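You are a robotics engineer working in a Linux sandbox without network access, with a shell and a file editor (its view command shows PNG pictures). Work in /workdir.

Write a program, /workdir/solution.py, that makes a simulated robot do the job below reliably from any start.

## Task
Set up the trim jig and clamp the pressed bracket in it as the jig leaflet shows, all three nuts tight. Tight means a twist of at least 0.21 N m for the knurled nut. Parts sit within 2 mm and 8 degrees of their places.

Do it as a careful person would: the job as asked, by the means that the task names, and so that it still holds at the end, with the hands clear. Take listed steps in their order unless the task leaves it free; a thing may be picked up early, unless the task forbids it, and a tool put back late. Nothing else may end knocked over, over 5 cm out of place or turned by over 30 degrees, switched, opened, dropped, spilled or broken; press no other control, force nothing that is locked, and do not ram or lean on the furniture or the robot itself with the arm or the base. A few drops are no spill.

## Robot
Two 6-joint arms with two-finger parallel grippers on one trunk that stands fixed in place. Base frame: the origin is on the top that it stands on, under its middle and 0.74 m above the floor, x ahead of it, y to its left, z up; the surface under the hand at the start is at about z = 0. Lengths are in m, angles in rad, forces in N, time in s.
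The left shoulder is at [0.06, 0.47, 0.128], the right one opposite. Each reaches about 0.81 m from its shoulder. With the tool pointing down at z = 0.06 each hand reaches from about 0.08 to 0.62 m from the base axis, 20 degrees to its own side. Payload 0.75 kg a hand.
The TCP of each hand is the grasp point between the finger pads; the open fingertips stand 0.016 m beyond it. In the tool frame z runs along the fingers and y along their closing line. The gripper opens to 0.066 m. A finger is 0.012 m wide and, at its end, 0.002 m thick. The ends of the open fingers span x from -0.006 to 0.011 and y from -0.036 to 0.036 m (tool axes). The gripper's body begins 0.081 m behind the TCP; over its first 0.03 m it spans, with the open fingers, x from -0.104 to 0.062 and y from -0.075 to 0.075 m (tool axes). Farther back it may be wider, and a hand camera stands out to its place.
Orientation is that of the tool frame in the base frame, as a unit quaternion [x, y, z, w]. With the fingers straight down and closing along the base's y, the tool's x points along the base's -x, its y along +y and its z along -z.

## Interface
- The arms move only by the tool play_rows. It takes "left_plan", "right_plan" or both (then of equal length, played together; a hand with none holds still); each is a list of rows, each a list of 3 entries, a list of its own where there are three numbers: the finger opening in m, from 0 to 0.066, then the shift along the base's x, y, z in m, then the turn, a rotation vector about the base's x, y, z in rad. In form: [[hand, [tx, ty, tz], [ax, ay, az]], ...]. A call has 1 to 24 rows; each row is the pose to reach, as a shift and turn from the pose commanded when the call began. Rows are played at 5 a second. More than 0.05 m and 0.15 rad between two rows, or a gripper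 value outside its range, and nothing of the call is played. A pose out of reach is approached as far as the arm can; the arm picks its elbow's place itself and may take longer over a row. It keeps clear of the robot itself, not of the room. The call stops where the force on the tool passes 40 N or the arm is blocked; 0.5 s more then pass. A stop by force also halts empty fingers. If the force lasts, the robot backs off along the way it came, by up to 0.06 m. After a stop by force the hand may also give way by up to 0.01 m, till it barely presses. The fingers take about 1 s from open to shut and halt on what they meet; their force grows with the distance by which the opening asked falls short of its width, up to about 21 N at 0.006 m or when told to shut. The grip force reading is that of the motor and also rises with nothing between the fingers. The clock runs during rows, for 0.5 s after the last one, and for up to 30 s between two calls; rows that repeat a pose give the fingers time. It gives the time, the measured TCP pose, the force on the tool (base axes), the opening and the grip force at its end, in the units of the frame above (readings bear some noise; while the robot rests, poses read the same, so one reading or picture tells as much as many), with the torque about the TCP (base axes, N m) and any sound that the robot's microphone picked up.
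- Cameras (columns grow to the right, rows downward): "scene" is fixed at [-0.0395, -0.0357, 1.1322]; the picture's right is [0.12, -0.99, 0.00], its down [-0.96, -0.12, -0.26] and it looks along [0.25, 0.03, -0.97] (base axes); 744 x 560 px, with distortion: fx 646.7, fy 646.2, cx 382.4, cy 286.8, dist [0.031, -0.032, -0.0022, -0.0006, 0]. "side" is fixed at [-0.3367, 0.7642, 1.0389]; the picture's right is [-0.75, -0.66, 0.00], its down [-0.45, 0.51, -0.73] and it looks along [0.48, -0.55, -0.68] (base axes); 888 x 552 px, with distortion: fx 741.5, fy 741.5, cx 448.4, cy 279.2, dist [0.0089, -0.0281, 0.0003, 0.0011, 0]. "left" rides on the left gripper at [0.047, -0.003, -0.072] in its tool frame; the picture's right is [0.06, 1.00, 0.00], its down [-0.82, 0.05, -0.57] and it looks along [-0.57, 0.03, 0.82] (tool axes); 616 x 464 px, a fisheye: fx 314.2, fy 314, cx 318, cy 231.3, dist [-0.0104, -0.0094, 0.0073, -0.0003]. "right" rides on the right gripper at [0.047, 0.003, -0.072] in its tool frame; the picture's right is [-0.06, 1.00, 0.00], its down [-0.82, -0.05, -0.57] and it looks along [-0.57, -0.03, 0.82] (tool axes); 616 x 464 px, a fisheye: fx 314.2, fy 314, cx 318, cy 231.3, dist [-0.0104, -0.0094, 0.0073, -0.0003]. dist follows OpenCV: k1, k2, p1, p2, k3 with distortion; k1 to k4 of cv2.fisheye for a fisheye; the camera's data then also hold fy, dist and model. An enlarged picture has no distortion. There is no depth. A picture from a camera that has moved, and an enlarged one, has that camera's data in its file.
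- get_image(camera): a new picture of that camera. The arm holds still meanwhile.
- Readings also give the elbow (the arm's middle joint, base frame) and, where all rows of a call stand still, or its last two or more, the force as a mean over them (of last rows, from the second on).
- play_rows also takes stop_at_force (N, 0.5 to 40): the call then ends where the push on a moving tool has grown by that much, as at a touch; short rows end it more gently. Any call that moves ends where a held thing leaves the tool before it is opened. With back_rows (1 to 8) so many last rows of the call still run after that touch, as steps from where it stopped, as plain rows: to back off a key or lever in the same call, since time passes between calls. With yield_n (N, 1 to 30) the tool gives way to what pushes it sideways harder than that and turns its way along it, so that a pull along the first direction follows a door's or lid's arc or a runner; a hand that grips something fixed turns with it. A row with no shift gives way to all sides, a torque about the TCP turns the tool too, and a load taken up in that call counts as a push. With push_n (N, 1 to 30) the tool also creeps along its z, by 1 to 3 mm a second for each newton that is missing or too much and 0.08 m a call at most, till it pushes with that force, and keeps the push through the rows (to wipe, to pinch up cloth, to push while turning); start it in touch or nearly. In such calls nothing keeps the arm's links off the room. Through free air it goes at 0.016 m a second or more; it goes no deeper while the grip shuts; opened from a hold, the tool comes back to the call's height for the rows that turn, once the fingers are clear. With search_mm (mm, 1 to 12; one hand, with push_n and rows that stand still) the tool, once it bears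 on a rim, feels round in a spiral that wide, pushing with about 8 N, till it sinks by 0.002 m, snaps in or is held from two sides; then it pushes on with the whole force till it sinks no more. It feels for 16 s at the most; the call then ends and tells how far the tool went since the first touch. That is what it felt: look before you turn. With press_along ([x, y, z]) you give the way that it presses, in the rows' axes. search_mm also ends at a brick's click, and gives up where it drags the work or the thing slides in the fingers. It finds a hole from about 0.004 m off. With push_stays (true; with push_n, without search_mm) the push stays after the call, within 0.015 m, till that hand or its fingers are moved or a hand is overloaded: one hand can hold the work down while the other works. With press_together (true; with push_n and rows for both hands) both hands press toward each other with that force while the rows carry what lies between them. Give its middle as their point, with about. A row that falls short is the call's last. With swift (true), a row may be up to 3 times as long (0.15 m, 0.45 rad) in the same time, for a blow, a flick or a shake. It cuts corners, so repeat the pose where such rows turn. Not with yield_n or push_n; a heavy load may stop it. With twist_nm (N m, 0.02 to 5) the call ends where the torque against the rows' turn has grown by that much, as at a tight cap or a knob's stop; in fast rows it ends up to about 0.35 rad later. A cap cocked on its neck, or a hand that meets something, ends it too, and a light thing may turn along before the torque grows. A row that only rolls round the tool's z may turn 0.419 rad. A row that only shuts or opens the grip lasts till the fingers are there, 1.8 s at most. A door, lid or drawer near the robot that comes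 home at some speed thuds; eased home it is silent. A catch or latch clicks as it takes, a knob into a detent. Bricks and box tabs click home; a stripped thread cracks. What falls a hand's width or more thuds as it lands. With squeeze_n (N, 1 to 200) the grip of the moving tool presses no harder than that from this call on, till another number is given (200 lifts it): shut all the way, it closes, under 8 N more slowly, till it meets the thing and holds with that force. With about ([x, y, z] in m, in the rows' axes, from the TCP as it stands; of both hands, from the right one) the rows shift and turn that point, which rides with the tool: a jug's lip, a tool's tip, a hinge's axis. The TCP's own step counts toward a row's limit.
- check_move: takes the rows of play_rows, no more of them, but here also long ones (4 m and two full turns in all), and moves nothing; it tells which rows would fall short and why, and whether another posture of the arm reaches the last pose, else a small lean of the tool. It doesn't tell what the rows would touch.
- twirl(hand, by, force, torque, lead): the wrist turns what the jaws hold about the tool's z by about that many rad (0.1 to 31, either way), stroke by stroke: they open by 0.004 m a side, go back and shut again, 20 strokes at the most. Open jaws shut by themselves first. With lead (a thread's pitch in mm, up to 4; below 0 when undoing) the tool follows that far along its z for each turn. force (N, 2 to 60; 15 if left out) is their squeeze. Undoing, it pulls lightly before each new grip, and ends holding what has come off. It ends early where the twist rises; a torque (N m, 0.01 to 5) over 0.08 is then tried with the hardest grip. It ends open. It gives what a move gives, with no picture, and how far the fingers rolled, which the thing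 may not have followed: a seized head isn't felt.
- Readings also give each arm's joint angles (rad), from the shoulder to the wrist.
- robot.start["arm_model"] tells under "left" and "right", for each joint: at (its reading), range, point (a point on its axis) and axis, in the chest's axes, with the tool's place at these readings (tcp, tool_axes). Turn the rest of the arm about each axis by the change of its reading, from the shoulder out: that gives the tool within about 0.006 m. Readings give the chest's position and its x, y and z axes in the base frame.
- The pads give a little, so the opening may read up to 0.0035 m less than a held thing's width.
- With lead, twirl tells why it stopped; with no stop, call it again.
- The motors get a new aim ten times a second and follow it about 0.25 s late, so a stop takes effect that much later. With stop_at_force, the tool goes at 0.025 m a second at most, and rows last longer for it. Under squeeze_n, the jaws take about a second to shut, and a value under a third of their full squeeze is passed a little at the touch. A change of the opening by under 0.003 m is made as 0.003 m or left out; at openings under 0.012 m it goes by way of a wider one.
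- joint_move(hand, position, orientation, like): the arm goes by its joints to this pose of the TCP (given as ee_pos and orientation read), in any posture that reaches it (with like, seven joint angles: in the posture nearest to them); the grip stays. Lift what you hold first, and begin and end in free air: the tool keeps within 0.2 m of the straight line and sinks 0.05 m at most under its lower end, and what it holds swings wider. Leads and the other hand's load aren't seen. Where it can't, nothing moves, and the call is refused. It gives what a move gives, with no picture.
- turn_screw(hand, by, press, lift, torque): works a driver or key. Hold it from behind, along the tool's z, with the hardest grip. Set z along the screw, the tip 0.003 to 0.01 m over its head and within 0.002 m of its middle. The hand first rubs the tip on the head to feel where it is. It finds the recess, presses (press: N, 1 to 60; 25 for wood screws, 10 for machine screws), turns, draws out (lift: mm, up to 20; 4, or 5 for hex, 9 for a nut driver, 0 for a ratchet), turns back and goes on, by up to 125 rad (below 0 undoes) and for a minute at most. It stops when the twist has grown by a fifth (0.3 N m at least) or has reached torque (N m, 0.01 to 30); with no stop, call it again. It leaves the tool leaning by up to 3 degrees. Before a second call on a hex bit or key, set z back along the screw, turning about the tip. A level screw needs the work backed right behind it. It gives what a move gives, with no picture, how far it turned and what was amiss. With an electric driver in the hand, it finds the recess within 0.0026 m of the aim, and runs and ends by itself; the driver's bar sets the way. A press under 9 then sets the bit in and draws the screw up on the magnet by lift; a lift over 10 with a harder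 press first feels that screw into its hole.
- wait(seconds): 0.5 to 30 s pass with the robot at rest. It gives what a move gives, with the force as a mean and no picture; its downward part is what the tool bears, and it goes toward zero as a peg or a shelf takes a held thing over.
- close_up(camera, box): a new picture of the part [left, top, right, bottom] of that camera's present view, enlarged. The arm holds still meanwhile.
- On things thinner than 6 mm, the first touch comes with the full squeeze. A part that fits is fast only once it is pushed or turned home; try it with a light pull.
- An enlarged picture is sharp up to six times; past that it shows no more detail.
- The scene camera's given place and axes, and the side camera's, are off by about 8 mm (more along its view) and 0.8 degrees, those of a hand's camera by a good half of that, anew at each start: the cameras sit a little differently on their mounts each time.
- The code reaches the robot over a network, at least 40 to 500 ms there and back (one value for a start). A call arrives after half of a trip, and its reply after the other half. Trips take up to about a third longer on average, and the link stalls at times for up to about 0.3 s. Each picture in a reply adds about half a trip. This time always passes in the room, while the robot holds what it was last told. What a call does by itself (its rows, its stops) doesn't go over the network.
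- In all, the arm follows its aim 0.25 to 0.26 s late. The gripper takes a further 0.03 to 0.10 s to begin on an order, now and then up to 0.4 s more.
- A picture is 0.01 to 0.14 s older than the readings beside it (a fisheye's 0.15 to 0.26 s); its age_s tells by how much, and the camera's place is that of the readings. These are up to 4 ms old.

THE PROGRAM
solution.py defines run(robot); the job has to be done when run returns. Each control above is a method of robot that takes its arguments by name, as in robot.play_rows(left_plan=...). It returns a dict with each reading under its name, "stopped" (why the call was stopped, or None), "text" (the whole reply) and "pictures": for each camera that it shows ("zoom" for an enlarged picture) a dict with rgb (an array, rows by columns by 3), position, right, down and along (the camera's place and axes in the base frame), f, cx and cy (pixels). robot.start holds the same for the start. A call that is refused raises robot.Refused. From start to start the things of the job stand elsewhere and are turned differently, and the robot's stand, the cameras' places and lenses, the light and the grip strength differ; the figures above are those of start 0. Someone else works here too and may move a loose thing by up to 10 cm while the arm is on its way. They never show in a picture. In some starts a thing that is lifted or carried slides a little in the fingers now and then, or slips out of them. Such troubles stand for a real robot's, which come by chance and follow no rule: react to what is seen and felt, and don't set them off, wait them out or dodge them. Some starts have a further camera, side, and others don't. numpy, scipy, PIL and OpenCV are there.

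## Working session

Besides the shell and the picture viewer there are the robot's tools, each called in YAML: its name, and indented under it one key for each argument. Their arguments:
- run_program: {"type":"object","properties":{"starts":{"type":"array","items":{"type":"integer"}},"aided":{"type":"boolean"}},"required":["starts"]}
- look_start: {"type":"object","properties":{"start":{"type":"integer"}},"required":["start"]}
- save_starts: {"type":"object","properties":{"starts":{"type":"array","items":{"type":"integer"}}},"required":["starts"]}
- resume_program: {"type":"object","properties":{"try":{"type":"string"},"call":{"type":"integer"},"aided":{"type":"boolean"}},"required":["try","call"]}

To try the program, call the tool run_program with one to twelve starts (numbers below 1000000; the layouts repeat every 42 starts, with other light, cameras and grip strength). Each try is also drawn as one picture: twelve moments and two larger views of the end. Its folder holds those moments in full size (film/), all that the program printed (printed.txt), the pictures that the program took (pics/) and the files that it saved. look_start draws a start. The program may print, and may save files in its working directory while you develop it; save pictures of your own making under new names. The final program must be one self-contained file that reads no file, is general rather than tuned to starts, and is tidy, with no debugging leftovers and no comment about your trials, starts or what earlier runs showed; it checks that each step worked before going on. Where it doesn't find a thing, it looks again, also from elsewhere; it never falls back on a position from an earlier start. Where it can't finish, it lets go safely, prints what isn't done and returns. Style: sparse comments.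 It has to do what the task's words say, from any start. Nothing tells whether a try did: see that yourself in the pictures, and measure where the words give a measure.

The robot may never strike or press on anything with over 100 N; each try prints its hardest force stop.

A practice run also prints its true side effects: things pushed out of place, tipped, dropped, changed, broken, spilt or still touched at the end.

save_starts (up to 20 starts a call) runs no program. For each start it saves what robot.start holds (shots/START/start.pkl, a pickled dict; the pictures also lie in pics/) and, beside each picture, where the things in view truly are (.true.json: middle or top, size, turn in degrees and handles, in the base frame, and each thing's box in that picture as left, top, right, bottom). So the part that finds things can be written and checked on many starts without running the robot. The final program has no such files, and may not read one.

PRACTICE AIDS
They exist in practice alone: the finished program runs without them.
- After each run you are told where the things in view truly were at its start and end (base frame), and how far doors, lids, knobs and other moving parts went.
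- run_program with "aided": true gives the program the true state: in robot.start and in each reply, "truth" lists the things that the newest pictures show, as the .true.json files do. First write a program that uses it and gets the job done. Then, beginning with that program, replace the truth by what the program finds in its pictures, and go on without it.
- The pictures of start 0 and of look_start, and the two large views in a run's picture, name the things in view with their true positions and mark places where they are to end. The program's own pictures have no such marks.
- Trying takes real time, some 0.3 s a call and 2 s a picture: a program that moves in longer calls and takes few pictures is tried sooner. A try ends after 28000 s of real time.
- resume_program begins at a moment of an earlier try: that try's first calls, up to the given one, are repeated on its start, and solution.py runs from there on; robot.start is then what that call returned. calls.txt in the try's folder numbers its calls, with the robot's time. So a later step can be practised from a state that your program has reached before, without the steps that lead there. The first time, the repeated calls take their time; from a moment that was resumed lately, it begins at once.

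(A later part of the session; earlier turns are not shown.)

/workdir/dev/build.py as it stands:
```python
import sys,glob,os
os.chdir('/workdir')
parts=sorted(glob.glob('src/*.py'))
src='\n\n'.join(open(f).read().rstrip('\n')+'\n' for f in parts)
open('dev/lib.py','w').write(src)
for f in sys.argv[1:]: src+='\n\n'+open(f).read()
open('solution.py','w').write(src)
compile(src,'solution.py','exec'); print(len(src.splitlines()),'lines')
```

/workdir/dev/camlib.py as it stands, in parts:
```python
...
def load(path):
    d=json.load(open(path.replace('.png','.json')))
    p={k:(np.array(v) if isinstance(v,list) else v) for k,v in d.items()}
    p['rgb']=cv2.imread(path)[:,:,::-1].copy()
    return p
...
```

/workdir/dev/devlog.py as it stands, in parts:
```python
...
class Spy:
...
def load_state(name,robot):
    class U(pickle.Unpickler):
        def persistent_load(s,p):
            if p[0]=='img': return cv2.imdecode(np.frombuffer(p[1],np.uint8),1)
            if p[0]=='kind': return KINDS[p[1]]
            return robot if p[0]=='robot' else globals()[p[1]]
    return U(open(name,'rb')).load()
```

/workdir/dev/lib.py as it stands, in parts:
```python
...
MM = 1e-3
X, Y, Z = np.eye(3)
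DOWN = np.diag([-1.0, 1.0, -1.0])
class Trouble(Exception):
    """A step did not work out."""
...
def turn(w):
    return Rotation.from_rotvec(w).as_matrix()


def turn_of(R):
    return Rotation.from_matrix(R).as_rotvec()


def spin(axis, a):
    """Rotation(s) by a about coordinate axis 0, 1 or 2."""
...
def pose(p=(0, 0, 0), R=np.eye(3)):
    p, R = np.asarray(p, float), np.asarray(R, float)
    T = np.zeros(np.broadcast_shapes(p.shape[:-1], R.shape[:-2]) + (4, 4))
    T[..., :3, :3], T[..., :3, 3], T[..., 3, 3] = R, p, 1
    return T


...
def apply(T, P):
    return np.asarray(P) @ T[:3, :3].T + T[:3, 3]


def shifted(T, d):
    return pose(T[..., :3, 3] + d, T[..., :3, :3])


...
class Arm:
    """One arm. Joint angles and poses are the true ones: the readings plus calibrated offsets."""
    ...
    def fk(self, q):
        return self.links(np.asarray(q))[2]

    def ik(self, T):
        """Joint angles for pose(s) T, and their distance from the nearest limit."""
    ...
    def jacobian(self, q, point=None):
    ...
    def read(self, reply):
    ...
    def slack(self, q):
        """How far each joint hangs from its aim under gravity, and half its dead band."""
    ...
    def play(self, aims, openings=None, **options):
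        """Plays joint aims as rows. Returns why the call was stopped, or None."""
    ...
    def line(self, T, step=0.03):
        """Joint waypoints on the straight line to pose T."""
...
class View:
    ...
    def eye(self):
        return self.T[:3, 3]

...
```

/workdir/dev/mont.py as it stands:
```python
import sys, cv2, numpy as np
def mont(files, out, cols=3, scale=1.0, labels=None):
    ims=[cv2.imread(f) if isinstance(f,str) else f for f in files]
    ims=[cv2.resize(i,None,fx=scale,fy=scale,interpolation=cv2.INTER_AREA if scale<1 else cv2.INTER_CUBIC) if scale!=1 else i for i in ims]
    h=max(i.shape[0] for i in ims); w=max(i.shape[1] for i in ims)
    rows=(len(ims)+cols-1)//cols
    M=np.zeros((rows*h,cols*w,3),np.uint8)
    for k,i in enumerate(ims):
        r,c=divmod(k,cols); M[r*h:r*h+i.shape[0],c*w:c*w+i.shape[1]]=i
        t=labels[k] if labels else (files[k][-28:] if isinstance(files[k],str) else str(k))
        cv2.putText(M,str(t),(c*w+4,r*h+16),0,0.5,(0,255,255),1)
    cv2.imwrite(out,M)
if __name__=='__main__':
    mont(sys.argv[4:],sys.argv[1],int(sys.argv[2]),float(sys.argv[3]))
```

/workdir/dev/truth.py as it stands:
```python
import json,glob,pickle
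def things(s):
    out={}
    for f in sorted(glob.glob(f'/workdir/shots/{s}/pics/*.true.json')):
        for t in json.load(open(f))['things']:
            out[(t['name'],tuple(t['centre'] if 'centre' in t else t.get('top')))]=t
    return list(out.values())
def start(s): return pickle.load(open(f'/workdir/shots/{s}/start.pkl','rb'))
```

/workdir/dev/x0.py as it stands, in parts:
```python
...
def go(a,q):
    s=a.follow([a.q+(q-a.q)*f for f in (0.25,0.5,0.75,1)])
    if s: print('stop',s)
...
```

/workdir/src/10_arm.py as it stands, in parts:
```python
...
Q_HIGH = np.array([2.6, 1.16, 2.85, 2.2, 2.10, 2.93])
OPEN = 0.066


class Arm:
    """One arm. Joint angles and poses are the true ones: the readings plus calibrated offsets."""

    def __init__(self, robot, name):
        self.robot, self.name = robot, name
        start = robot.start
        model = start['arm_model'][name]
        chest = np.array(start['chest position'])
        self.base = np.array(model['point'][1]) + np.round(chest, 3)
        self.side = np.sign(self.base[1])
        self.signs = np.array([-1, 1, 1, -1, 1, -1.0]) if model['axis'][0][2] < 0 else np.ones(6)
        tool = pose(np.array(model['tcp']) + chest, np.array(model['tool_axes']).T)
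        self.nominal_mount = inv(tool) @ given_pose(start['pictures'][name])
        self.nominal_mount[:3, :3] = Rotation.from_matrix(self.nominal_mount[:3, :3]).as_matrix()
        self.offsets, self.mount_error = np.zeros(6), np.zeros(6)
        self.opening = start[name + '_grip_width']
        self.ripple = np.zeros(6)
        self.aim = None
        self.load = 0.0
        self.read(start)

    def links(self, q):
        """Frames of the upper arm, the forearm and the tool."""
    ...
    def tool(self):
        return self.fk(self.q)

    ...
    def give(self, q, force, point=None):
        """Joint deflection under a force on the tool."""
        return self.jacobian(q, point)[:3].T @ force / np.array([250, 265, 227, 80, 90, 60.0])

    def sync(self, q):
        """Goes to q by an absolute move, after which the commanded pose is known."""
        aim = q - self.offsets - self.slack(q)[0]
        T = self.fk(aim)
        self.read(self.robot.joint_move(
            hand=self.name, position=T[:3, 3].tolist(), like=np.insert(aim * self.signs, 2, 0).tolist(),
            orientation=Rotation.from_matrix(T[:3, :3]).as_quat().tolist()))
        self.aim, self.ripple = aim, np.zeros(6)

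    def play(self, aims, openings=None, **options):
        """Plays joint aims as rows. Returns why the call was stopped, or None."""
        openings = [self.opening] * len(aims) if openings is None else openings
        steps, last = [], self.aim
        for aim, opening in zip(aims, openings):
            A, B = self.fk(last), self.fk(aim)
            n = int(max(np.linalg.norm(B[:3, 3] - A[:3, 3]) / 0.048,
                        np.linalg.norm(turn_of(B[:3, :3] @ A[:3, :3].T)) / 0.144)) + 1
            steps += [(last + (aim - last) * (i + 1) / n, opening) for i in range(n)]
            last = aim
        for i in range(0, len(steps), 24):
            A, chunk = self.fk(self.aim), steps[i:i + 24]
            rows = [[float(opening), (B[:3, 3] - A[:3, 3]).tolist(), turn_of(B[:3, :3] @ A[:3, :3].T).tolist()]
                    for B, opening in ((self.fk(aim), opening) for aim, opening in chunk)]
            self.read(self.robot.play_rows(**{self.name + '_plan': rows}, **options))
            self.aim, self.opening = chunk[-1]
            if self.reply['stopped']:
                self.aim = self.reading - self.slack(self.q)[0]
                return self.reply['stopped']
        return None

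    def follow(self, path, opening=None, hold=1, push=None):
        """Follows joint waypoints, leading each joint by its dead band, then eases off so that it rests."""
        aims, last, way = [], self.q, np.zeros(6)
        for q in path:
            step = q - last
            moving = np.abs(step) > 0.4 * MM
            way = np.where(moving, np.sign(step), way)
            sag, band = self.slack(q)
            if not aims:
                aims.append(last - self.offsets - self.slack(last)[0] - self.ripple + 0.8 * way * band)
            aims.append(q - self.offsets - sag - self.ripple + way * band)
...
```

resume_program:
  try: "010_start1"
  call: 34

```text
start 1: the program ran to its end; ended at 208 s after 95 calls; force stops 0; side effects: trim heel0 is still touched; picture: runs/011_start1/film.png
truly, at the start (base frame, m): black rest button middle [0.079, 0.245, 0.016], turned 57.0 degrees; black rest button middle [0.351, 0.403, 0.016], turned -81.0 degrees; black rest button middle [0.489, 0.317, 0.016], turned 169.0 degrees; brass locating pin middle [0.091, 0.024, 0.023], turned -134.0 degrees; brass locating pin middle [0.179, 0.368, 0.023], turned -147.0 degrees; red guide post middle [0.421, 0.34, 0.036], turned 57.0 degrees; red guide post middle [0.475, 0.085, 0.036], turned 115.0 degrees; blue heel post middle [0.172, 0.197, 0.02], turned 61.0 degrees; blue heel post middle [0.225, 0.398, 0.02], turned -175.0 degrees; blue heel post middle [0.222, 0.302, 0.02], turned 36.0 degrees; pressed seat bracket middle [0.414, -0.508, 0.015], turned 22.0 degrees; clamp strap middle [0.431, -0.277, 0.02], turned -99.0 degrees; thick washer middle [0.35, -0.264, 0.017], turned -99.0 degrees; clamp strap middle [0.424, -0.322, 0.02],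 turned -99.0 degrees; thick washer middle [0.343, -0.309, 0.017], turned -99.0 degrees; clamp strap middle [0.416, -0.368, 0.02], turned -99.0 degrees
truly, at the end (base frame, m): black rest button middle [0.079, 0.245, 0.016], turned 57.0 degrees; black rest button middle [0.351, 0.403, 0.016], turned -81.0 degrees; black rest button middle [0.489, 0.317, 0.016], turned 169.0 degrees; brass locating pin middle [0.091, 0.024, 0.023], turned -134.0 degrees; brass locating pin middle [0.179, 0.368, 0.023], turned -147.0 degrees; red guide post middle [0.421, 0.34, 0.036], turned 57.0 degrees; red guide post middle [0.475, 0.085, 0.036], turned 115.0 degrees; blue heel post middle [0.24, -0.053, 0.043], turned 64.0 degrees; blue heel post middle [0.225, 0.398, 0.02], turned -175.0 degrees; blue heel post middle [0.222, 0.302, 0.02], turned 36.0 degrees; pressed seat bracket middle [0.414, -0.508, 0.015], turned 22.0 degrees; clamp strap middle [0.431, -0.277, 0.02], turned -99.0 degrees; thick washer middle [0.35, -0.264, 0.017], turned -99.0 degrees; clamp strap middle [0.424, -0.322, 0.02], turned -99.0 degrees; thick washer middle [0.343, -0.309, 0.017], turned -99.0 degrees; clamp strap middle [0.416, -0.368, 0.02], turned -99.0 degrees
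at [175.96 193.7   34.16] [175.3  194.74  33.  ]
True
grip clock: 76.8
left_ee_pos: [0.1777, 0.1933, 0.0329]
left_orientation: [0.302, 0.953, 0.007, 0.01]
left_ft_force: [0.4, -0.2, -0.3]
left_mean force: [0.61, -1.41, -0.27]
left_wrist_torque: [-0.06, 0.03, 0.02]
left_grip_width: 0.0204
left_finger_force: 32.4
left_joint angles: [1.183, 0.037, 0.0, 2.232, -0.031, 0.871, 0.588]
left_elbow: [0.087, 0.405, 0.4259]
right_ee_pos: [0.2773, -0.4667, 0.2478]
right_orientation: [0.024, 1.0, 0.018, 0.001]
right_ft_force: [0.8, -0.2, -0.2]
right_mean force: [1.23, 0.08, -0.1]
right_wrist_torque: [-0.02, -0.05, 0.04]
right_grip_width: 0.0659
right_finger_force: 0.2
right_joint angles: [-0.017, -0.468, 0.0, 1.957, 0.037, 1.651, 0.033]
right_elbow: [-0.022, -0.4693, 0.4231]
left joints allow a turn about the tool's z of: [3.665, -2.443]
chest position: [-0.0001, -0.0, 0.128]
chest axes: [[1.0, 0.0, 0.0], [0.0, 1.0, 0.0], [0.0, 0.0, 1.0]]
held [ 4.84  0.25 32.71]
True [334.45 -50.88   0.  ]
False [0.2  0.2  3.35]
ck 24
(0, 0) True [0.2  0.2  3.35] -> [  1.62  -0.63 -11.43] None [-1.9  4.7 -0.6]
(1, 0) False [1.08 0.91 3.34] -> [  1.42  -0.68 -11.56] None [-0.5  4.1 -0.1]
(-1, 0) False [ 0.4  -1.74  4.17] -> [ 0.63 -3.75  0.44] None [0.5 1.9 5.5]
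(0, 1) True [-0.28  0.86  2.69] -> [ 1.81 -0.73 -8.96] None [ 0.6 -0.6 -2.8]
(0, -1) False [-0.24 -1.38  3.59] -> [ 1.32 -3.2  -0.94] None [-0.3  0.2 10.1]
(2, 0) False [ 3.03 -0.45  2.78] -> [ 2.65 -1.7  -9.98] None [ 0.6 -2.2  0.8]
(-2, 0) False [-0.76 -0.97  3.38] -> [-0.78 -2.92 -0.44] None [ 1.4 -2.2 11.4]
(0, 2) True [0.06 1.99 1.81] -> [ 2.02 -0.96 -0.93] None [-0.3  2.9  4.3]
(0, -2) False [-1.2  -1.99  2.43] -> [ 2.03 -3.85 -1.65] None [-0.3  3.2  5.4]
```

```bash
cd /workdir && ls runs/011_start1/pics/*.png | tr '\n' ' '; python3 dev/mont.py v/m1.png 3 1.0 $(ls runs/011_start1/pics/*zoom.png) $(ls runs/011_start1/pics/*left.png | tail -1)
```

```text
runs/011_start1/pics/043_scene.png runs/011_start1/pics/045_left.png runs/011_start1/pics/046_zoom.png runs/011_start1/pics/053_left.png runs/011_start1/pics/054_zoom.png runs/011_start1/pics/058_left.png runs/011_start1/pics/059_zoom.png runs/011_start1/pics/070_right.png runs/011_start1/pics/071_zoom.png runs/011_start1/pics/154_left.png runs/011_start1/pics/155_zoom.png 
```

View /workdir/v/m1.png

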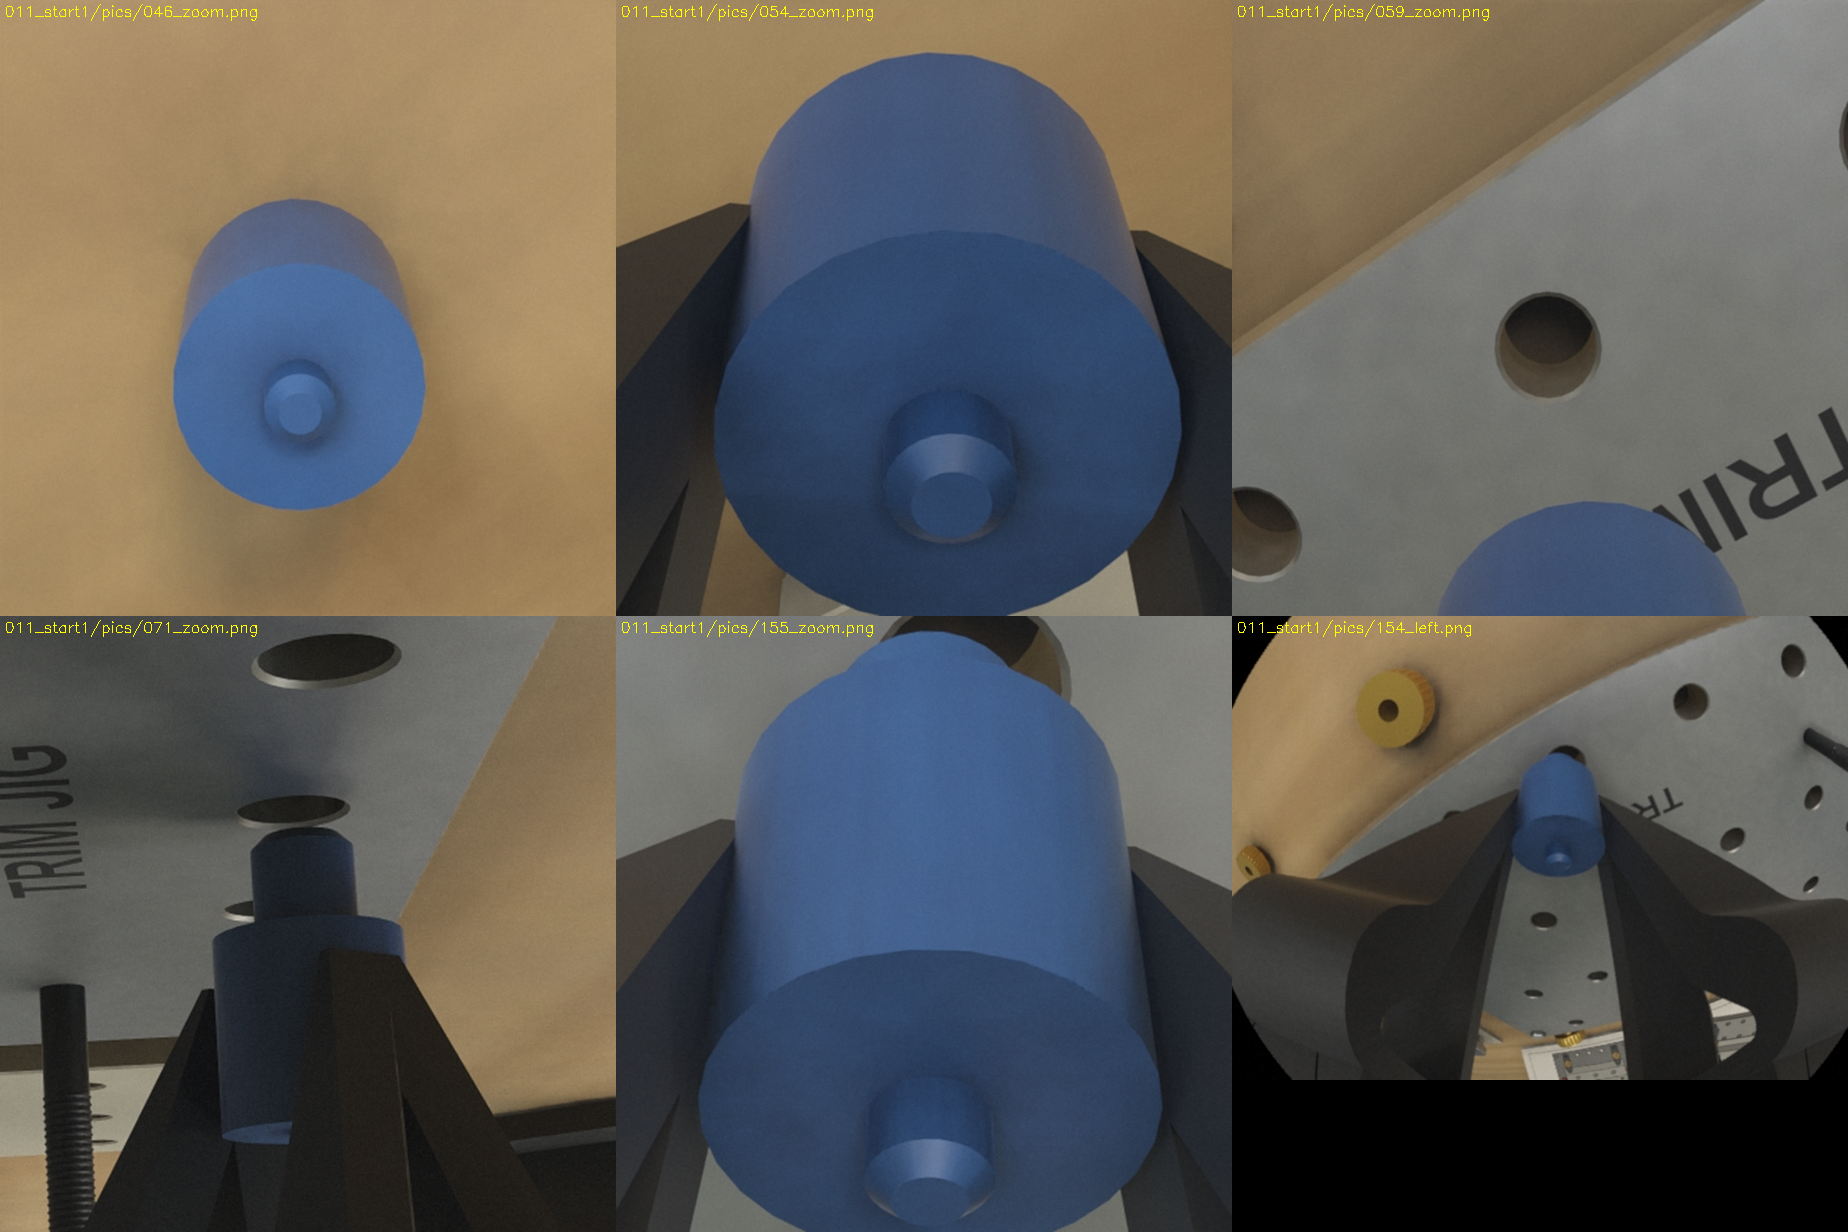

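```bash
cd /workdir && cat > dev/x3.py <<'EOF'
def run(robot):
    robot=Spy(robot)
    arms,cal,sc,truth=load_state('/workdir/runs/010_start1/ck.pkl',robot)
    L,R=arms; LOG=[]
    q=L.ik(pose([0.27,0.05,0.16],DOWN))[0]; go(L,q)
    aim=L.aim.copy(); d=np.array([1,1,-1,1,1,1])*1e-3
    for n,s in ((70,1.0),(90,-1.0),(25,4.0),(25,-4.0)):
        for i in range(n):
            aim=aim+s*d
            L.play([aim]); r=L.reply
            LOG.append((aim,L.reading,r['left_joint angles'],r['left_ee_pos'],r['left_orientation'],r['clock']))
    pickle.dump(LOG,open('log.pkl','wb'))
EOF
python3 dev/build.py dev/devlog.py dev/x0.py dev/x3.py
```

```text
566 lines
```

resume_program:
  try: "010_start1"
  call: 34

```text
start 1: the program ran to its end; ended at 238 s after 211 calls; force stops 0; side effects: none; picture: runs/012_start1/film.png
truly, at the start (base frame, m): black rest button middle [0.079, 0.245, 0.016], turned 57.0 degrees; black rest button middle [0.351, 0.403, 0.016], turned -81.0 degrees; black rest button middle [0.489, 0.317, 0.016], turned 169.0 degrees; brass locating pin middle [0.091, 0.024, 0.023], turned -134.0 degrees; brass locating pin middle [0.179, 0.368, 0.023], turned -147.0 degrees; red guide post middle [0.421, 0.34, 0.036], turned 57.0 degrees; red guide post middle [0.475, 0.085, 0.036], turned 115.0 degrees; blue heel post middle [0.172, 0.197, 0.02], turned 61.0 degrees; blue heel post middle [0.225, 0.398, 0.02], turned -175.0 degrees; blue heel post middle [0.222, 0.302, 0.02], turned 36.0 degrees; pressed seat bracket middle [0.414, -0.508, 0.015], turned 22.0 degrees; clamp strap middle [0.431, -0.277, 0.02], turned -99.0 degrees; thick washer middle [0.35, -0.264, 0.017], turned -99.0 degrees; clamp strap middle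 [0.424, -0.322, 0.02], turned -99.0 degrees; thick washer middle [0.343, -0.309, 0.017], turned -99.0 degrees; clamp strap middle [0.416, -0.368, 0.02], turned -99.0 degrees
truly, at the end (base frame, m): black rest button middle [0.079, 0.245, 0.016], turned 57.0 degrees; black rest button middle [0.351, 0.403, 0.016], turned -81.0 degrees; black rest button middle [0.489, 0.317, 0.016], turned 169.0 degrees; brass locating pin middle [0.091, 0.024, 0.023], turned -134.0 degrees; brass locating pin middle [0.179, 0.368, 0.023], turned -147.0 degrees; red guide post middle [0.421, 0.34, 0.036], turned 57.0 degrees; red guide post middle [0.475, 0.085, 0.036], turned 115.0 degrees; blue heel post middle [0.172, 0.197, 0.02], turned 61.0 degrees; blue heel post middle [0.225, 0.398, 0.02], turned -175.0 degrees; blue heel post middle [0.222, 0.302, 0.02], turned 36.0 degrees; pressed seat bracket middle [0.414, -0.508, 0.015], turned 22.0 degrees; clamp strap middle [0.431, -0.277, 0.02], turned -99.0 degrees; thick washer middle [0.35, -0.264, 0.017], turned -99.0 degrees; clamp strap middle [0.424, -0.322, 0.02], turned -99.0 degrees; thick washer middle [0.343, -0.309, 0.017], turned -99.0 degrees; clamp strap middle [0.416, -0.368, 0.02], turned -99.0 degrees
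```

```bash
cd /workdir && python3 -c "import matplotlib; print(matplotlib.__version__)"; cat > dev/plot.py <<'EOF'
import cv2,numpy as np
def plot(panels,out,w=600,h=300,cols=3):
    ims=[]; C=[(0,0,200),(200,0,0),(0,150,0),(150,0,150),(0,150,150),(0,0,0)]
    for title,curves in panels:
        im=np.full((h,w,3),255,np.uint8); X=np.concatenate([c[0] for c in curves]); Y=np.concatenate([c[1] for c in curves])
        x0,x1,y0,y1=X.min(),X.max()+1e-9,Y.min(),Y.max()+1e-9
        f=lambda x,y:np.c_[45+(np.array(x)-x0)/(x1-x0)*(w-55),h-20-(np.array(y)-y0)/(y1-y0)*(h-40)].astype(np.int32)
        for t in np.linspace(0,1,5):
            y=y0+t*(y1-y0); p=f([x0,x1],[y,y]); cv2.line(im,tuple(p[0]),tuple(p[1]),(220,220,220)); cv2.putText(im,'%.3g'%y,(0,p[0][1]+4),0,0.38,(0,0,0))
            x=x0+t*(x1-x0); p=f([x,x],[y0,y1]); cv2.line(im,tuple(p[0]),tuple(p[1]),(220,220,220)); cv2.putText(im,'%.4g'%x,(p[0][0]-20,h-4),0,0.38,(0,0,0))
        for k,c in enumerate(curves):
            p=f(c[0],c[1])
            if len(c)<3: cv2.polylines(im,[p],False,C[k%6],1,cv2.LINE_AA)
            for q in p: cv2.circle(im,tuple(q),1,C[k%6],-1)
        cv2.putText(im,title,(60,14),0,0.45,(0,0,0)); ims.append(im)
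    while len(ims)%cols: ims.append(ims[0]*0+255)
    cv2.imwrite(out,np.vstack([np.hstack(ims[i:i+cols]) for i in range(0,len(ims),cols)]))
EOF
cd dev && python3 -c "
import pickle,numpy as np
from plot import plot
L=pickle.load(open('../runs/012_start1/log.pkl','rb'))
A=np.array([l[0] for l in L])*1e3;Q=np.array([l[1] for l in L])*1e3
seg=[slice(0,70),slice(69,160),slice(159,185),slice(184,210)]
plot([('joint %d: q-aim vs q'%j,[(Q[s,j],(Q-A)[s,j]) for s in seg]) for j in range(6)],'../v/m1.png')
print(np.diff([l[5] for l in L]).mean())
"
```

```text
0.7913875598086124Traceback (most recent call last):
  File "<string>", line 1, in <module>
    import matplotlib; print(matplotlib.__version__)
    ^^^^^^^^^^^^^^^^^
ModuleNotFoundError: No module named 'matplotlib'
```

View /workdir/v/m1.png

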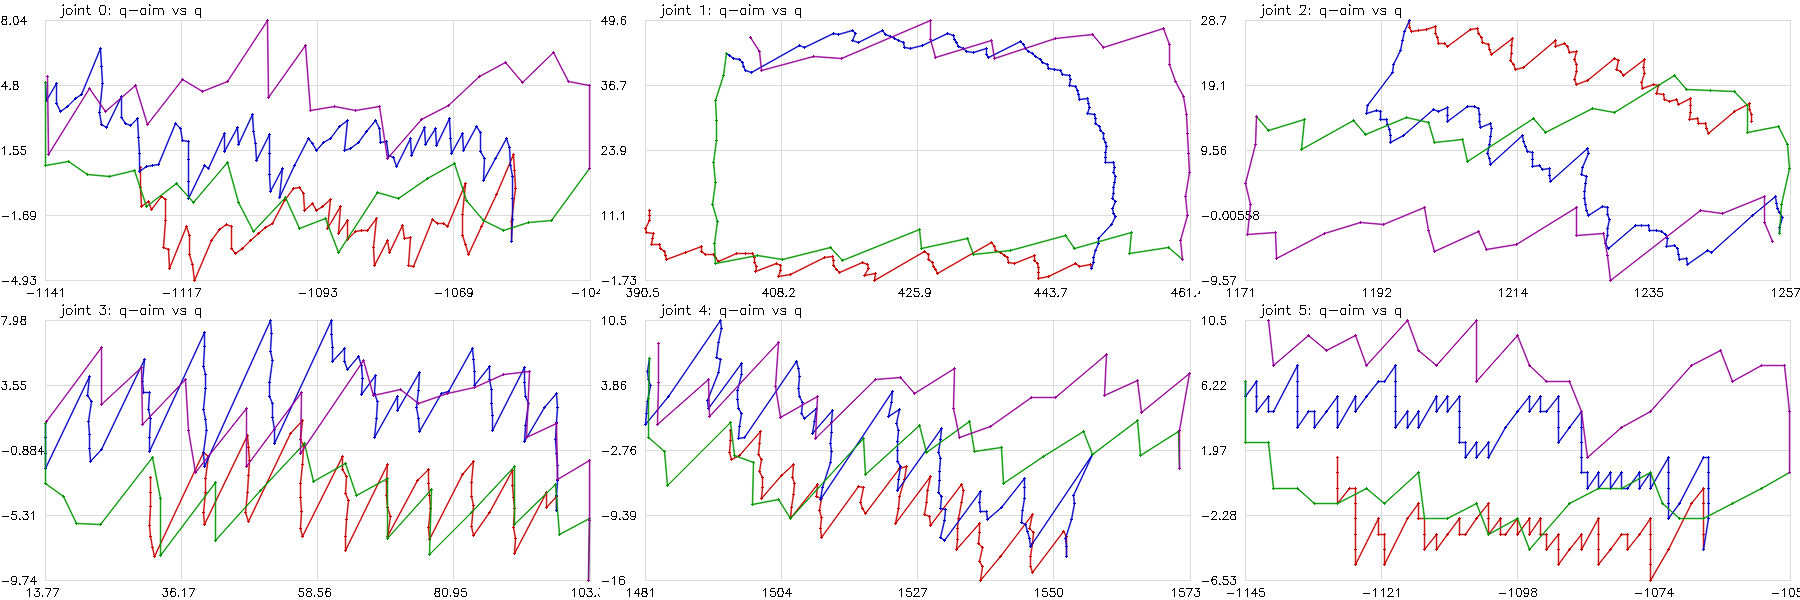

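```bash
cd /workdir && sed -n 36,40p runs/012_start1/calls.txt | cut -c1-400; cd dev; python3 -c "
from lib import *
import pickle,truth
np.set_printoptions(precision=3,suppress=True,linewidth=170)
class R: start=truth.start(1)
a=Arm(R,'left')
L=pickle.load(open('../runs/012_start1/log.pkl','rb'))
for dec in (3,4,5):
  T=a.fk(L[0][0]); out=[]
  for i in range(1,len(L)):
    A,B=a.fk(L[i-1][0]),a.fk(L[i][0]); d=B[:3,3]-A[:3,3]; w=turn_of(B[:3,:3]@A[:3,:3].T)
    if i==1: print(d*1e3,w*1e3)
    T=pose(T[:3,3]+np.round(d,dec),turn(np.round(w,dec))@T[:3,:3])
    if i in (69,159,184,209): print(dec,i,(a.ik(T)[0]-L[i][0])*1e3)
"
cd ..; cat > dev/x3.py <<'EOF'
def run(robot):
    robot=Spy(robot)
    arms,cal,sc,truth=load_state('/workdir/runs/010_start1/ck.pkl',robot)
    L,R=arms; LOG=[]; rng=np.random.default_rng(1)
    q=L.ik(pose([0.27,0.05,0.16],DOWN))[0]; go(L,q)
    sag,band=L.slack(q); c=L.reading-sag; d=np.array([1,1,1,1,1,1])
    for mode,(back,hold,ease) in enumerate([(0.010,1,0),(0.020,1,0),(0.020,1,1),(0.035,1,1),(0.020,0,1)]):
        for i in range(22):
            t=c+rng.uniform(-1,1,6)*0.004
            b=t-d*(band+back); aim=t+d*band
            L.play([b,b,aim]+[aim]*hold+[t+0.3*d*band]*ease); r0=L.reading
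            if i%4==0: L.read(robot.wait(seconds=1.5))
            LOG.append((mode,t+sag,r0,L.reading))
    pickle.dump(LOG,open('log.pkl','wb'))
EOF
python3 dev/build.py dev/devlog.py dev/x0.py dev/x3.py
```

```text
36 72.4 s play_rows
37 73.1 s play_rows
38 73.9 s play_rows
39 74.7 s play_rows
40 75.6 s play_rows
[ 0.627  0.245 -0.165] [ 1.377 -0.481 -0.01 ]
3 69 [  41.321  122.7   -243.014  -35.71   106.076   50.743]
3 159 [-11.149 -21.37   44.089   0.653 -14.217 -10.91 ]
3 184 [-20.747 -19.339  73.364   1.903 -38.642 -23.658]
3 209 [-11.149 -21.37   44.089   0.653 -14.217 -10.91 ]
[ 0.627  0.245 -0.165] [ 1.377 -0.481 -0.01 ]
4 69 [ -0.71   -4.81   16.874  -0.228 -12.258  -1.369]
4 159 [ 1.968 -2.095  0.917 -0.213  0.41   2.415]
4 184 [ 1.874 -1.962  0.448 -0.309  0.592  2.493]
4 209 [ 1.968 -2.095  0.917 -0.213  0.41   2.415]
[ 0.627  0.245 -0.165] [ 1.377 -0.481 -0.01 ]
5 69 [-0.019 -0.057  0.095  0.005 -0.029 -0.023]
5 159 [ 0.046 -0.033 -0.172 -0.008  0.199  0.052]
5 184 [ 0.045 -0.077 -0.086 -0.017  0.144  0.054]
5 209 [ 0.046 -0.033 -0.172 -0.008  0.199  0.052]
568 lines
```

resume_program:
  try: "010_start1"
  call: 34

```text
start 1: the program ran to its end; ended at 305 s after 141 calls; force stops 0; side effects: none; picture: runs/013_start1/film.png
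truly, at the start (base frame, m): black rest button middle [0.079, 0.245, 0.016], turned 57.0 degrees; black rest button middle [0.351, 0.403, 0.016], turned -81.0 degrees; black rest button middle [0.489, 0.317, 0.016], turned 169.0 degrees; brass locating pin middle [0.091, 0.024, 0.023], turned -134.0 degrees; brass locating pin middle [0.179, 0.368, 0.023], turned -147.0 degrees; red guide post middle [0.421, 0.34, 0.036], turned 57.0 degrees; red guide post middle [0.475, 0.085, 0.036], turned 115.0 degrees; blue heel post middle [0.172, 0.197, 0.02], turned 61.0 degrees; blue heel post middle [0.225, 0.398, 0.02], turned -175.0 degrees; blue heel post middle [0.222, 0.302, 0.02], turned 36.0 degrees; pressed seat bracket middle [0.414, -0.508, 0.015], turned 22.0 degrees; clamp strap middle [0.431, -0.277, 0.02], turned -99.0 degrees; thick washer middle [0.35, -0.264, 0.017], turned -99.0 degrees; clamp strap middle [0.424, -0.322, 0.02], turned -99.0 degrees; thick washer middle [0.343, -0.309, 0.017], turned -99.0 degrees; clamp strap middle [0.416, -0.368, 0.02], turned -99.0 degrees
truly, at the end (base frame, m): black rest button middle [0.079, 0.245, 0.016], turned 57.0 degrees; black rest button middle [0.351, 0.403, 0.016], turned -81.0 degrees; black rest button middle [0.489, 0.317, 0.016], turned 169.0 degrees; brass locating pin middle [0.091, 0.024, 0.023], turned -134.0 degrees; brass locating pin middle [0.179, 0.368, 0.023], turned -147.0 degrees; red guide post middle [0.421, 0.34, 0.036], turned 57.0 degrees; red guide post middle [0.475, 0.085, 0.036], turned 115.0 degrees; blue heel post middle [0.172, 0.197, 0.02], turned 61.0 degrees; blue heel post middle [0.225, 0.398, 0.02], turned -175.0 degrees; blue heel post middle [0.222, 0.302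, 0.02], turned 36.0 degrees; pressed seat bracket middle [0.414, -0.508, 0.015], turned 22.0 degrees; clamp strap middle [0.431, -0.277, 0.02], turned -99.0 degrees; thick washer middle [0.35, -0.264, 0.017], turned -99.0 degrees; clamp strap middle [0.424, -0.322, 0.02], turned -99.0 degrees; thick washer middle [0.343, -0.309, 0.017], turned -99.0 degrees; clamp strap middle [0.416, -0.368, 0.02], turned -99.0 degrees
```

```bash
cd /workdir/dev; python3 -c "
import pickle,numpy as np
from plot import plot
np.set_printoptions(precision=2,suppress=True,linewidth=170)
L=pickle.load(open('../runs/013_start1/log.pkl','rb'))
M=np.array([l[0] for l in L]);T=np.array([l[1] for l in L])*1e3;Q=np.array([l[2] for l in L])*1e3;Q2=np.array([l[3] for l in L])*1e3
for m in range(5):
  s=M==m; c=(Q2-Q)[s][::4]; print(m,'mean',(Q-T)[s].mean(0),'sd',(Q-T)[s].std(0),'creep',c.mean(0),c.std(0))
plot([('joint %d: q vs target'%j,[(T[M==m,j],Q[M==m,j],0) for m in range(5)]) for j in range(6)],'../v/m1.png')
"
```

```text
0 mean [ 0.56  2.9   0.28 -0.13 -0.13  1.49] sd [1.9  3.87 5.72 1.45 3.62 2.33] creep [0.66 0.83 2.09 0.06 0.32 0.67] [0.53 0.25 1.43 0.29 0.9  0.94]
1 mean [ 1.61 -1.79  2.97 -1.57  0.07  3.19] sd [1.7  3.81 6.97 1.66 3.6  2.89] creep [0.28 1.14 1.25 0.54 1.17 0.17] [0.34 0.75 1.   0.72 0.47 0.37]
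2 mean [ 0.5  -0.16 -2.45 -1.92  1.47  2.09] sd [1.72 3.67 6.09 1.61 3.47 2.43] creep [-0.27 -0.02  0.76  0.36 -0.21  0.  ] [0.45 0.42 0.91 0.57 0.71 0.  ]
3 mean [ 0.95 -1.38 -0.29 -2.69  1.67  2.36] sd [1.49 3.75 5.65 1.41 2.69 2.93] creep [ 0.07 -0.17  0.79  0.03 -0.41  0.  ] [0.11 0.42 1.15 0.04 0.81 0.  ]
4 mean [ 0.04 -9.54 -3.51 -3.48  0.93  1.19] sd [1.62 3.48 5.46 1.86 2.99 2.4 ] creep [0.25 0.6  1.17 0.44 0.7  0.  ] [0.15 0.22 0.78 0.7  0.84 0.  ]
```

```bash
cd /workdir/dev; python3 -c "
import pickle,numpy as np
from plot import plot
from lib import *
import truth
class R: start=truth.start(1)
a=Arm(R,'left')
np.set_printoptions(precision=2,suppress=True,linewidth=170)
L=pickle.load(open('../runs/013_start1/log.pkl','rb'))
M=np.array([l[0] for l in L]);T=np.array([l[1] for l in L])*1e3;Q=np.array([l[2] for l in L])*1e3
E=Q-T
for m in range(5): E[M==m]-=E[M==m].mean(0)
print(np.corrcoef(E.T))
J=a.jacobian(Q[0]/1e3); C=E@J.T; print(C.std(0)); print(np.corrcoef(C.T))
print([np.corrcoef(E[1:,j],E[:-1,j])[0,1].round(2) for j in range(6)])
print([np.corrcoef(E[:,j],T[:,j])[0,1].round(2) for j in range(6)])
plot([('joint %d: err vs n'%j,[(np.arange(len(E)),E[:,j])]) for j in range(6)]+[('cart %d'%j,[(np.arange(len(E)),C[:,j])]) for j in range(6)],'../v/m1.png',h=220)
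"
```

```text
[[ 1.   -0.11  0.12 -0.19 -0.15  0.64]
 [-0.11  1.   -0.88  0.08  0.5  -0.13]
 [ 0.12 -0.88  1.   -0.06 -0.74  0.14]
 [-0.19  0.08 -0.06  1.    0.01 -0.14]
 [-0.15  0.5  -0.74  0.01  1.   -0.15]
 [ 0.64 -0.13  0.14 -0.14 -0.15  1.  ]]
[0.83 1.03 0.86 1.98 1.71 2.01]
[[ 1.   -0.19 -0.02 -0.16 -0.33  0.04]
 [-0.19  1.   -0.05  0.31  0.17 -0.08]
 [-0.02 -0.05  1.   -0.35 -0.18  0.05]
 [-0.16  0.31 -0.35  1.    0.21 -0.01]
 [-0.33  0.17 -0.18  0.21  1.    0.03]
 [ 0.04 -0.08  0.05 -0.01  0.03  1.  ]]
[np.float64(0.13), np.float64(0.26), np.float64(0.18), np.float64(0.07), np.float64(0.09), np.float64(0.07)]
[np.float64(-0.06), np.float64(-0.12), np.float64(-0.19), np.float64(-0.15), np.float64(-0.17), np.float64(-0.18)]
```

View /workdir/v/m1.png

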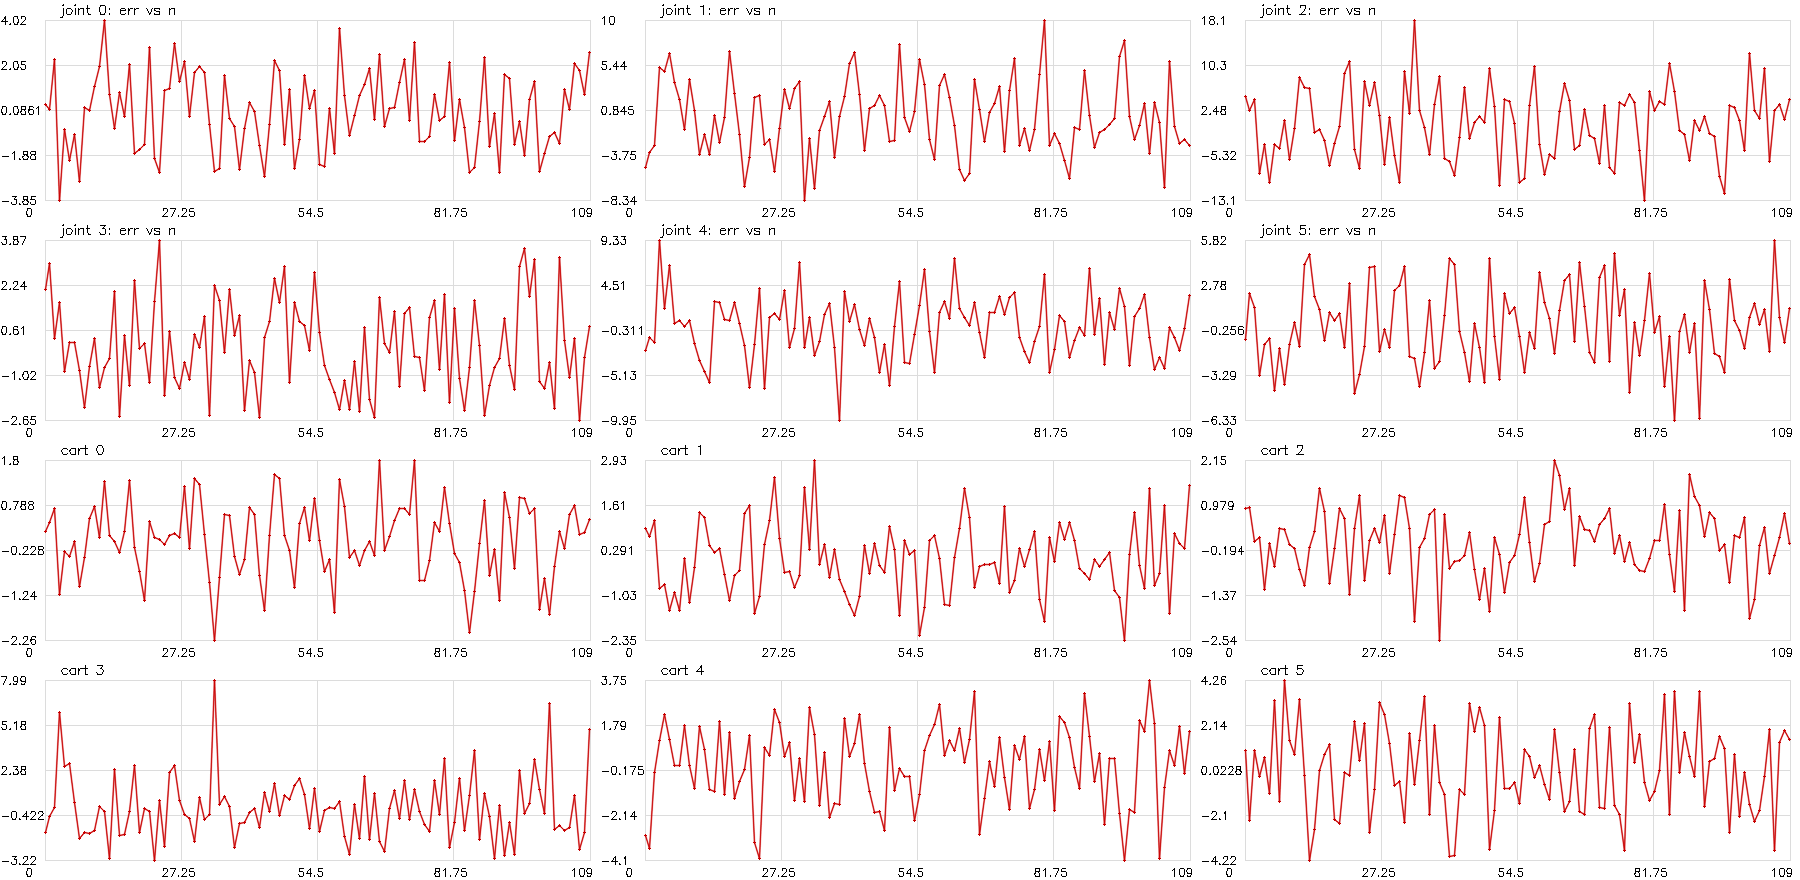

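```bash
cd /workdir
python3 - <<'EOF'
s=open('src/10_arm.py').read()
i=s.index('    def sync(self')
s=s[:i]+'''    def sync(self, q):
        """Goes to q by an absolute move, after which the commanded pose is known."""
        aim = q - self.offsets - self.slack(q)[0]
        T = self.fk(aim)
        self.read(self.robot.joint_move(
            hand=self.name, position=T[:3, 3].tolist(), like=np.insert(aim * self.signs, 2, 0).tolist(),
            orientation=Rotation.from_matrix(T[:3, :3]).as_quat().tolist()))
        self.aim, self.command, self.wander, self.lost = aim, T, np.zeros(6), False

    def lose_track(self):
        """After a move that the robot ended or steered itself, the commanded pose can only be guessed."""
        self.aim = self.reading - self.slack(self.q)[0]
        self.command, self.wander, self.lost = self.fk(self.aim), np.zeros(6), True

    def play(self, aims, openings=None, **options):
        """Plays joint aims as rows. Returns why the call was stopped, or None."""
        openings = [self.opening] * len(aims) if openings is None else openings
        steps, last = [], self.aim
        for aim, opening in zip(aims, openings):
            A, B = self.fk(last), self.fk(aim)
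            n = int(max(np.linalg.norm(B[:3, 3] - A[:3, 3]) / 0.046,
                        np.linalg.norm(turn_of(B[:3, :3] @ A[:3, :3].T)) / 0.14)) + 1
            steps += [(last + (aim - last) * (i + 1) / n, opening) for i in range(n)]
            last = aim
        for i in range(0, len(steps), 24):
            A, chunk = self.command, steps[i:i + 24]
            rows = [[float(opening), (B[:3, 3] - A[:3, 3]).round(4).tolist(),
                     turn_of(B[:3, :3] @ A[:3, :3].T).round(4).tolist()]
                    for B, opening in ((self.fk(aim), opening) for aim, opening in chunk)]
            self.read(self.robot.play_rows(**{self.name + '_plan': rows}, **options))
            self.aim, self.opening = chunk[-1]
            self.command = pose(A[:3, 3] + rows[-1][1], turn(rows[-1][2]) @ A[:3, :3])
            if self.reply['stopped']:
                self.lose_track()
                return self.reply['stopped']
        return None

    def aim_for(self, q, way):
        """The aim that drags each joint to q in the given direction."""
        sag, band = self.slack(q)
        return q - self.offsets - sag - self.wander + way * band

    def follow(self, path, opening=None, push=None, **options):
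        """Follows joint waypoints, leading each joint by its dead band."""
        aims, last, way = [], self.q, np.zeros(6)
        for q in path:
            moving = np.abs(q - last) > 0.6 * MM
            way = np.where(moving, np.sign(q - last), way)
            if not aims:
                aims.append(self.aim_for(last, 0.8 * way))
            aims.append(self.aim_for(q, way))
            last = np.where(moving, q, last)
        if push is not None:
            aims += [aims[-1] + self.give(q, push) * f for f in (0.5, 1.0)]
        aims.append(aims[-1])
        stopped = self.play(aims, None if opening is None else [opening] * len(aims), **options)
        if push is None and not stopped:
            self.learn(q, way)
        return stopped

    def learn(self, q, way):
        limit = np.inf if self.lost else 15 * MM
        self.wander = np.clip(self.wander + (self.q - q) * np.abs(way) * TRUST, -limit, limit)

    def line(self, T, step=0.03, start=None):
        """Joint waypoints on the straight line to pose T."""
        A = self.tool if start is None else start
        d, w = T[:3, 3] - A[:3, 3], turn_of(T[:3, :3] @ A[:3, :3].T)
        n = int(max(np.linalg.norm(d) / step, np.linalg.norm(w) / (3 * step))) + 1
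        f = np.arange(1, n + 1)[:, None] / n
        q, margin = self.ik(pose(A[:3, 3] + f * d, turn(f * w) @ A[:3, :3]))
        if margin.min() < -0.09:
            raise Trouble('a pose is out of reach')
        return list(q)

    def miss(self, T, point):
        return np.r_[apply(T, point) - apply(self.tool, point), turn_of(T[:3, :3] @ self.tool[:3, :3].T)]

    def nudge(self, T, point, tolerance):
        """One small move toward T. Joints stick and slip, so only those that are worth it are moved."""
        J = self.jacobian(self.q, apply(self.tool, point))
        Jw, error = J / tolerance[:, None], self.miss(T, point) / tolerance
        best = (np.inf, None, None)
        for joints in SUBSETS:
            step = np.zeros(6)
            step[joints] = np.linalg.solve(Jw[:, joints].T @ Jw[:, joints] + np.eye(joints.sum()) * 100,
                                           Jw[:, joints].T @ error)
            aim = np.where(joints, self.aim_for(self.q + step, np.sign(step)), self.aim)
            travel = np.linalg.norm(J[:3] @ (aim - self.aim))
            cost = (((Jw @ step - error) ** 2).sum() + ((Jw * SLIP * joints) ** 2).sum()
                    + min(travel, 0.015) * 0.06 * MM / tolerance[0] ** 2)
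            best = min(best, (cost, step, aim), key=lambda b: b[0])
        goal = self.q + best[1]
        stopped = self.play([best[2]] * 2)
        if not stopped:
            self.learn(goal, np.sign(best[1]))
        return stopped

    def settle(self, T, point=(0, 0, 0), across=0.6 * MM, along=1.0 * MM, lean=0.015, tries=8):
        """Small corrections till the given point of the tool is where pose T puts it."""
        for _ in range(tries + 1):
            miss = self.miss(T, point)
            if np.hypot(*miss[:2]) < across and abs(miss[2]) < along and np.linalg.norm(miss[3:]) < lean:
                return True
            if _ == tries or self.nudge(T, point, np.array([across, across, along, lean, lean, lean])):
                return False

    def grip(self, opening, **options):
        return self.play([self.aim], [opening], **options)
'''
s=s.replace("OPEN = 0.066\n","OPEN = 0.066\nSLIP = np.array([0.9, 1.5, 1.5, 2.2, 2.0, 1.5]) * MM\nTRUST = np.array([0.7, 0.8, 0.7, 0.5, 0.5, 0.5])\nSUBSETS = (np.arange(1, 64)[:, None] >> np.arange(6) & 1).astype(bool)\n")
s=s.replace("        self.ripple = np.zeros(6)\n        self.aim = None\n        self.load = 0.0\n        self.read(start)\n","        self.load = 0.0\n        self.read(start)\n        self.lose_track()\n")
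open('src/10_arm.py','w').write(s)
EOF
cat > dev/x3.py <<'EOF'
def run(robot):
    robot=Spy(robot)
    arms,cal,sc,truth=load_state('/workdir/runs/010_start1/ck.pkl',robot)
    L,R=arms; LOG=[]; rng=np.random.default_rng(1); L.lose_track()
    L.sync(L.ik(pose([0.27,0.2,0.2],DOWN))[0]); pt=np.array([0.004,0,0.03])
    for i in range(30):
        r,az=rng.uniform(0.33,0.56),rng.uniform(-1.3,-0.9)
        T=pose(L.base*[1,1,0]+[r*np.cos(az),r*np.sin(az),0.10],spin(2,rng.uniform(-2,0))@DOWN)
        go(L,L.ik(shifted(T,0.06*Z))[0])
        L.follow(L.line(shifted(T,0.010*Z))); m0=L.miss(shifted(T,0.010*Z),pt); n=robot.n
        L.nudge(shifted(T,0.003*Z),pt,np.array([0.6e-3,0.6e-3,1.5e-3,.015,.015,.015])); m1=L.miss(shifted(T,0.003*Z),pt)
        ok=L.settle(shifted(T,0.002*Z),pt); m2=L.miss(shifted(T,0.002*Z),pt); n=robot.n-n
        G=shifted(T,-0.0015*Z)
        if i%2: L.nudge(G,pt,np.array([0.6e-3,0.6e-3,1.0e-3,.015,.015,.015]))
        else: L.follow(L.line(G))
        m3=L.miss(G,pt); LOG.append((i%2,n,ok,m0,m1,m2,m3))
        print(i,'r %.2f'%r,n,ok,m0[:3]*1e3,m1[:3]*1e3,m2[:3]*1e3,m3[:3]*1e3)
    for k in (3,4,5,6):
        M=np.array([l[k] for l in LOG])*1e3; print('rms',np.sqrt((M[0::2]**2).mean(0)),np.sqrt((M[1::2]**2).mean(0)),'mean',M.mean(0))
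    print('calls',np.mean([l[1] for l in LOG]),np.mean([l[2] for l in LOG]))
EOF
python3 dev/build.py dev/devlog.py dev/x0.py dev/x3.py
```

```text
600 lines
```

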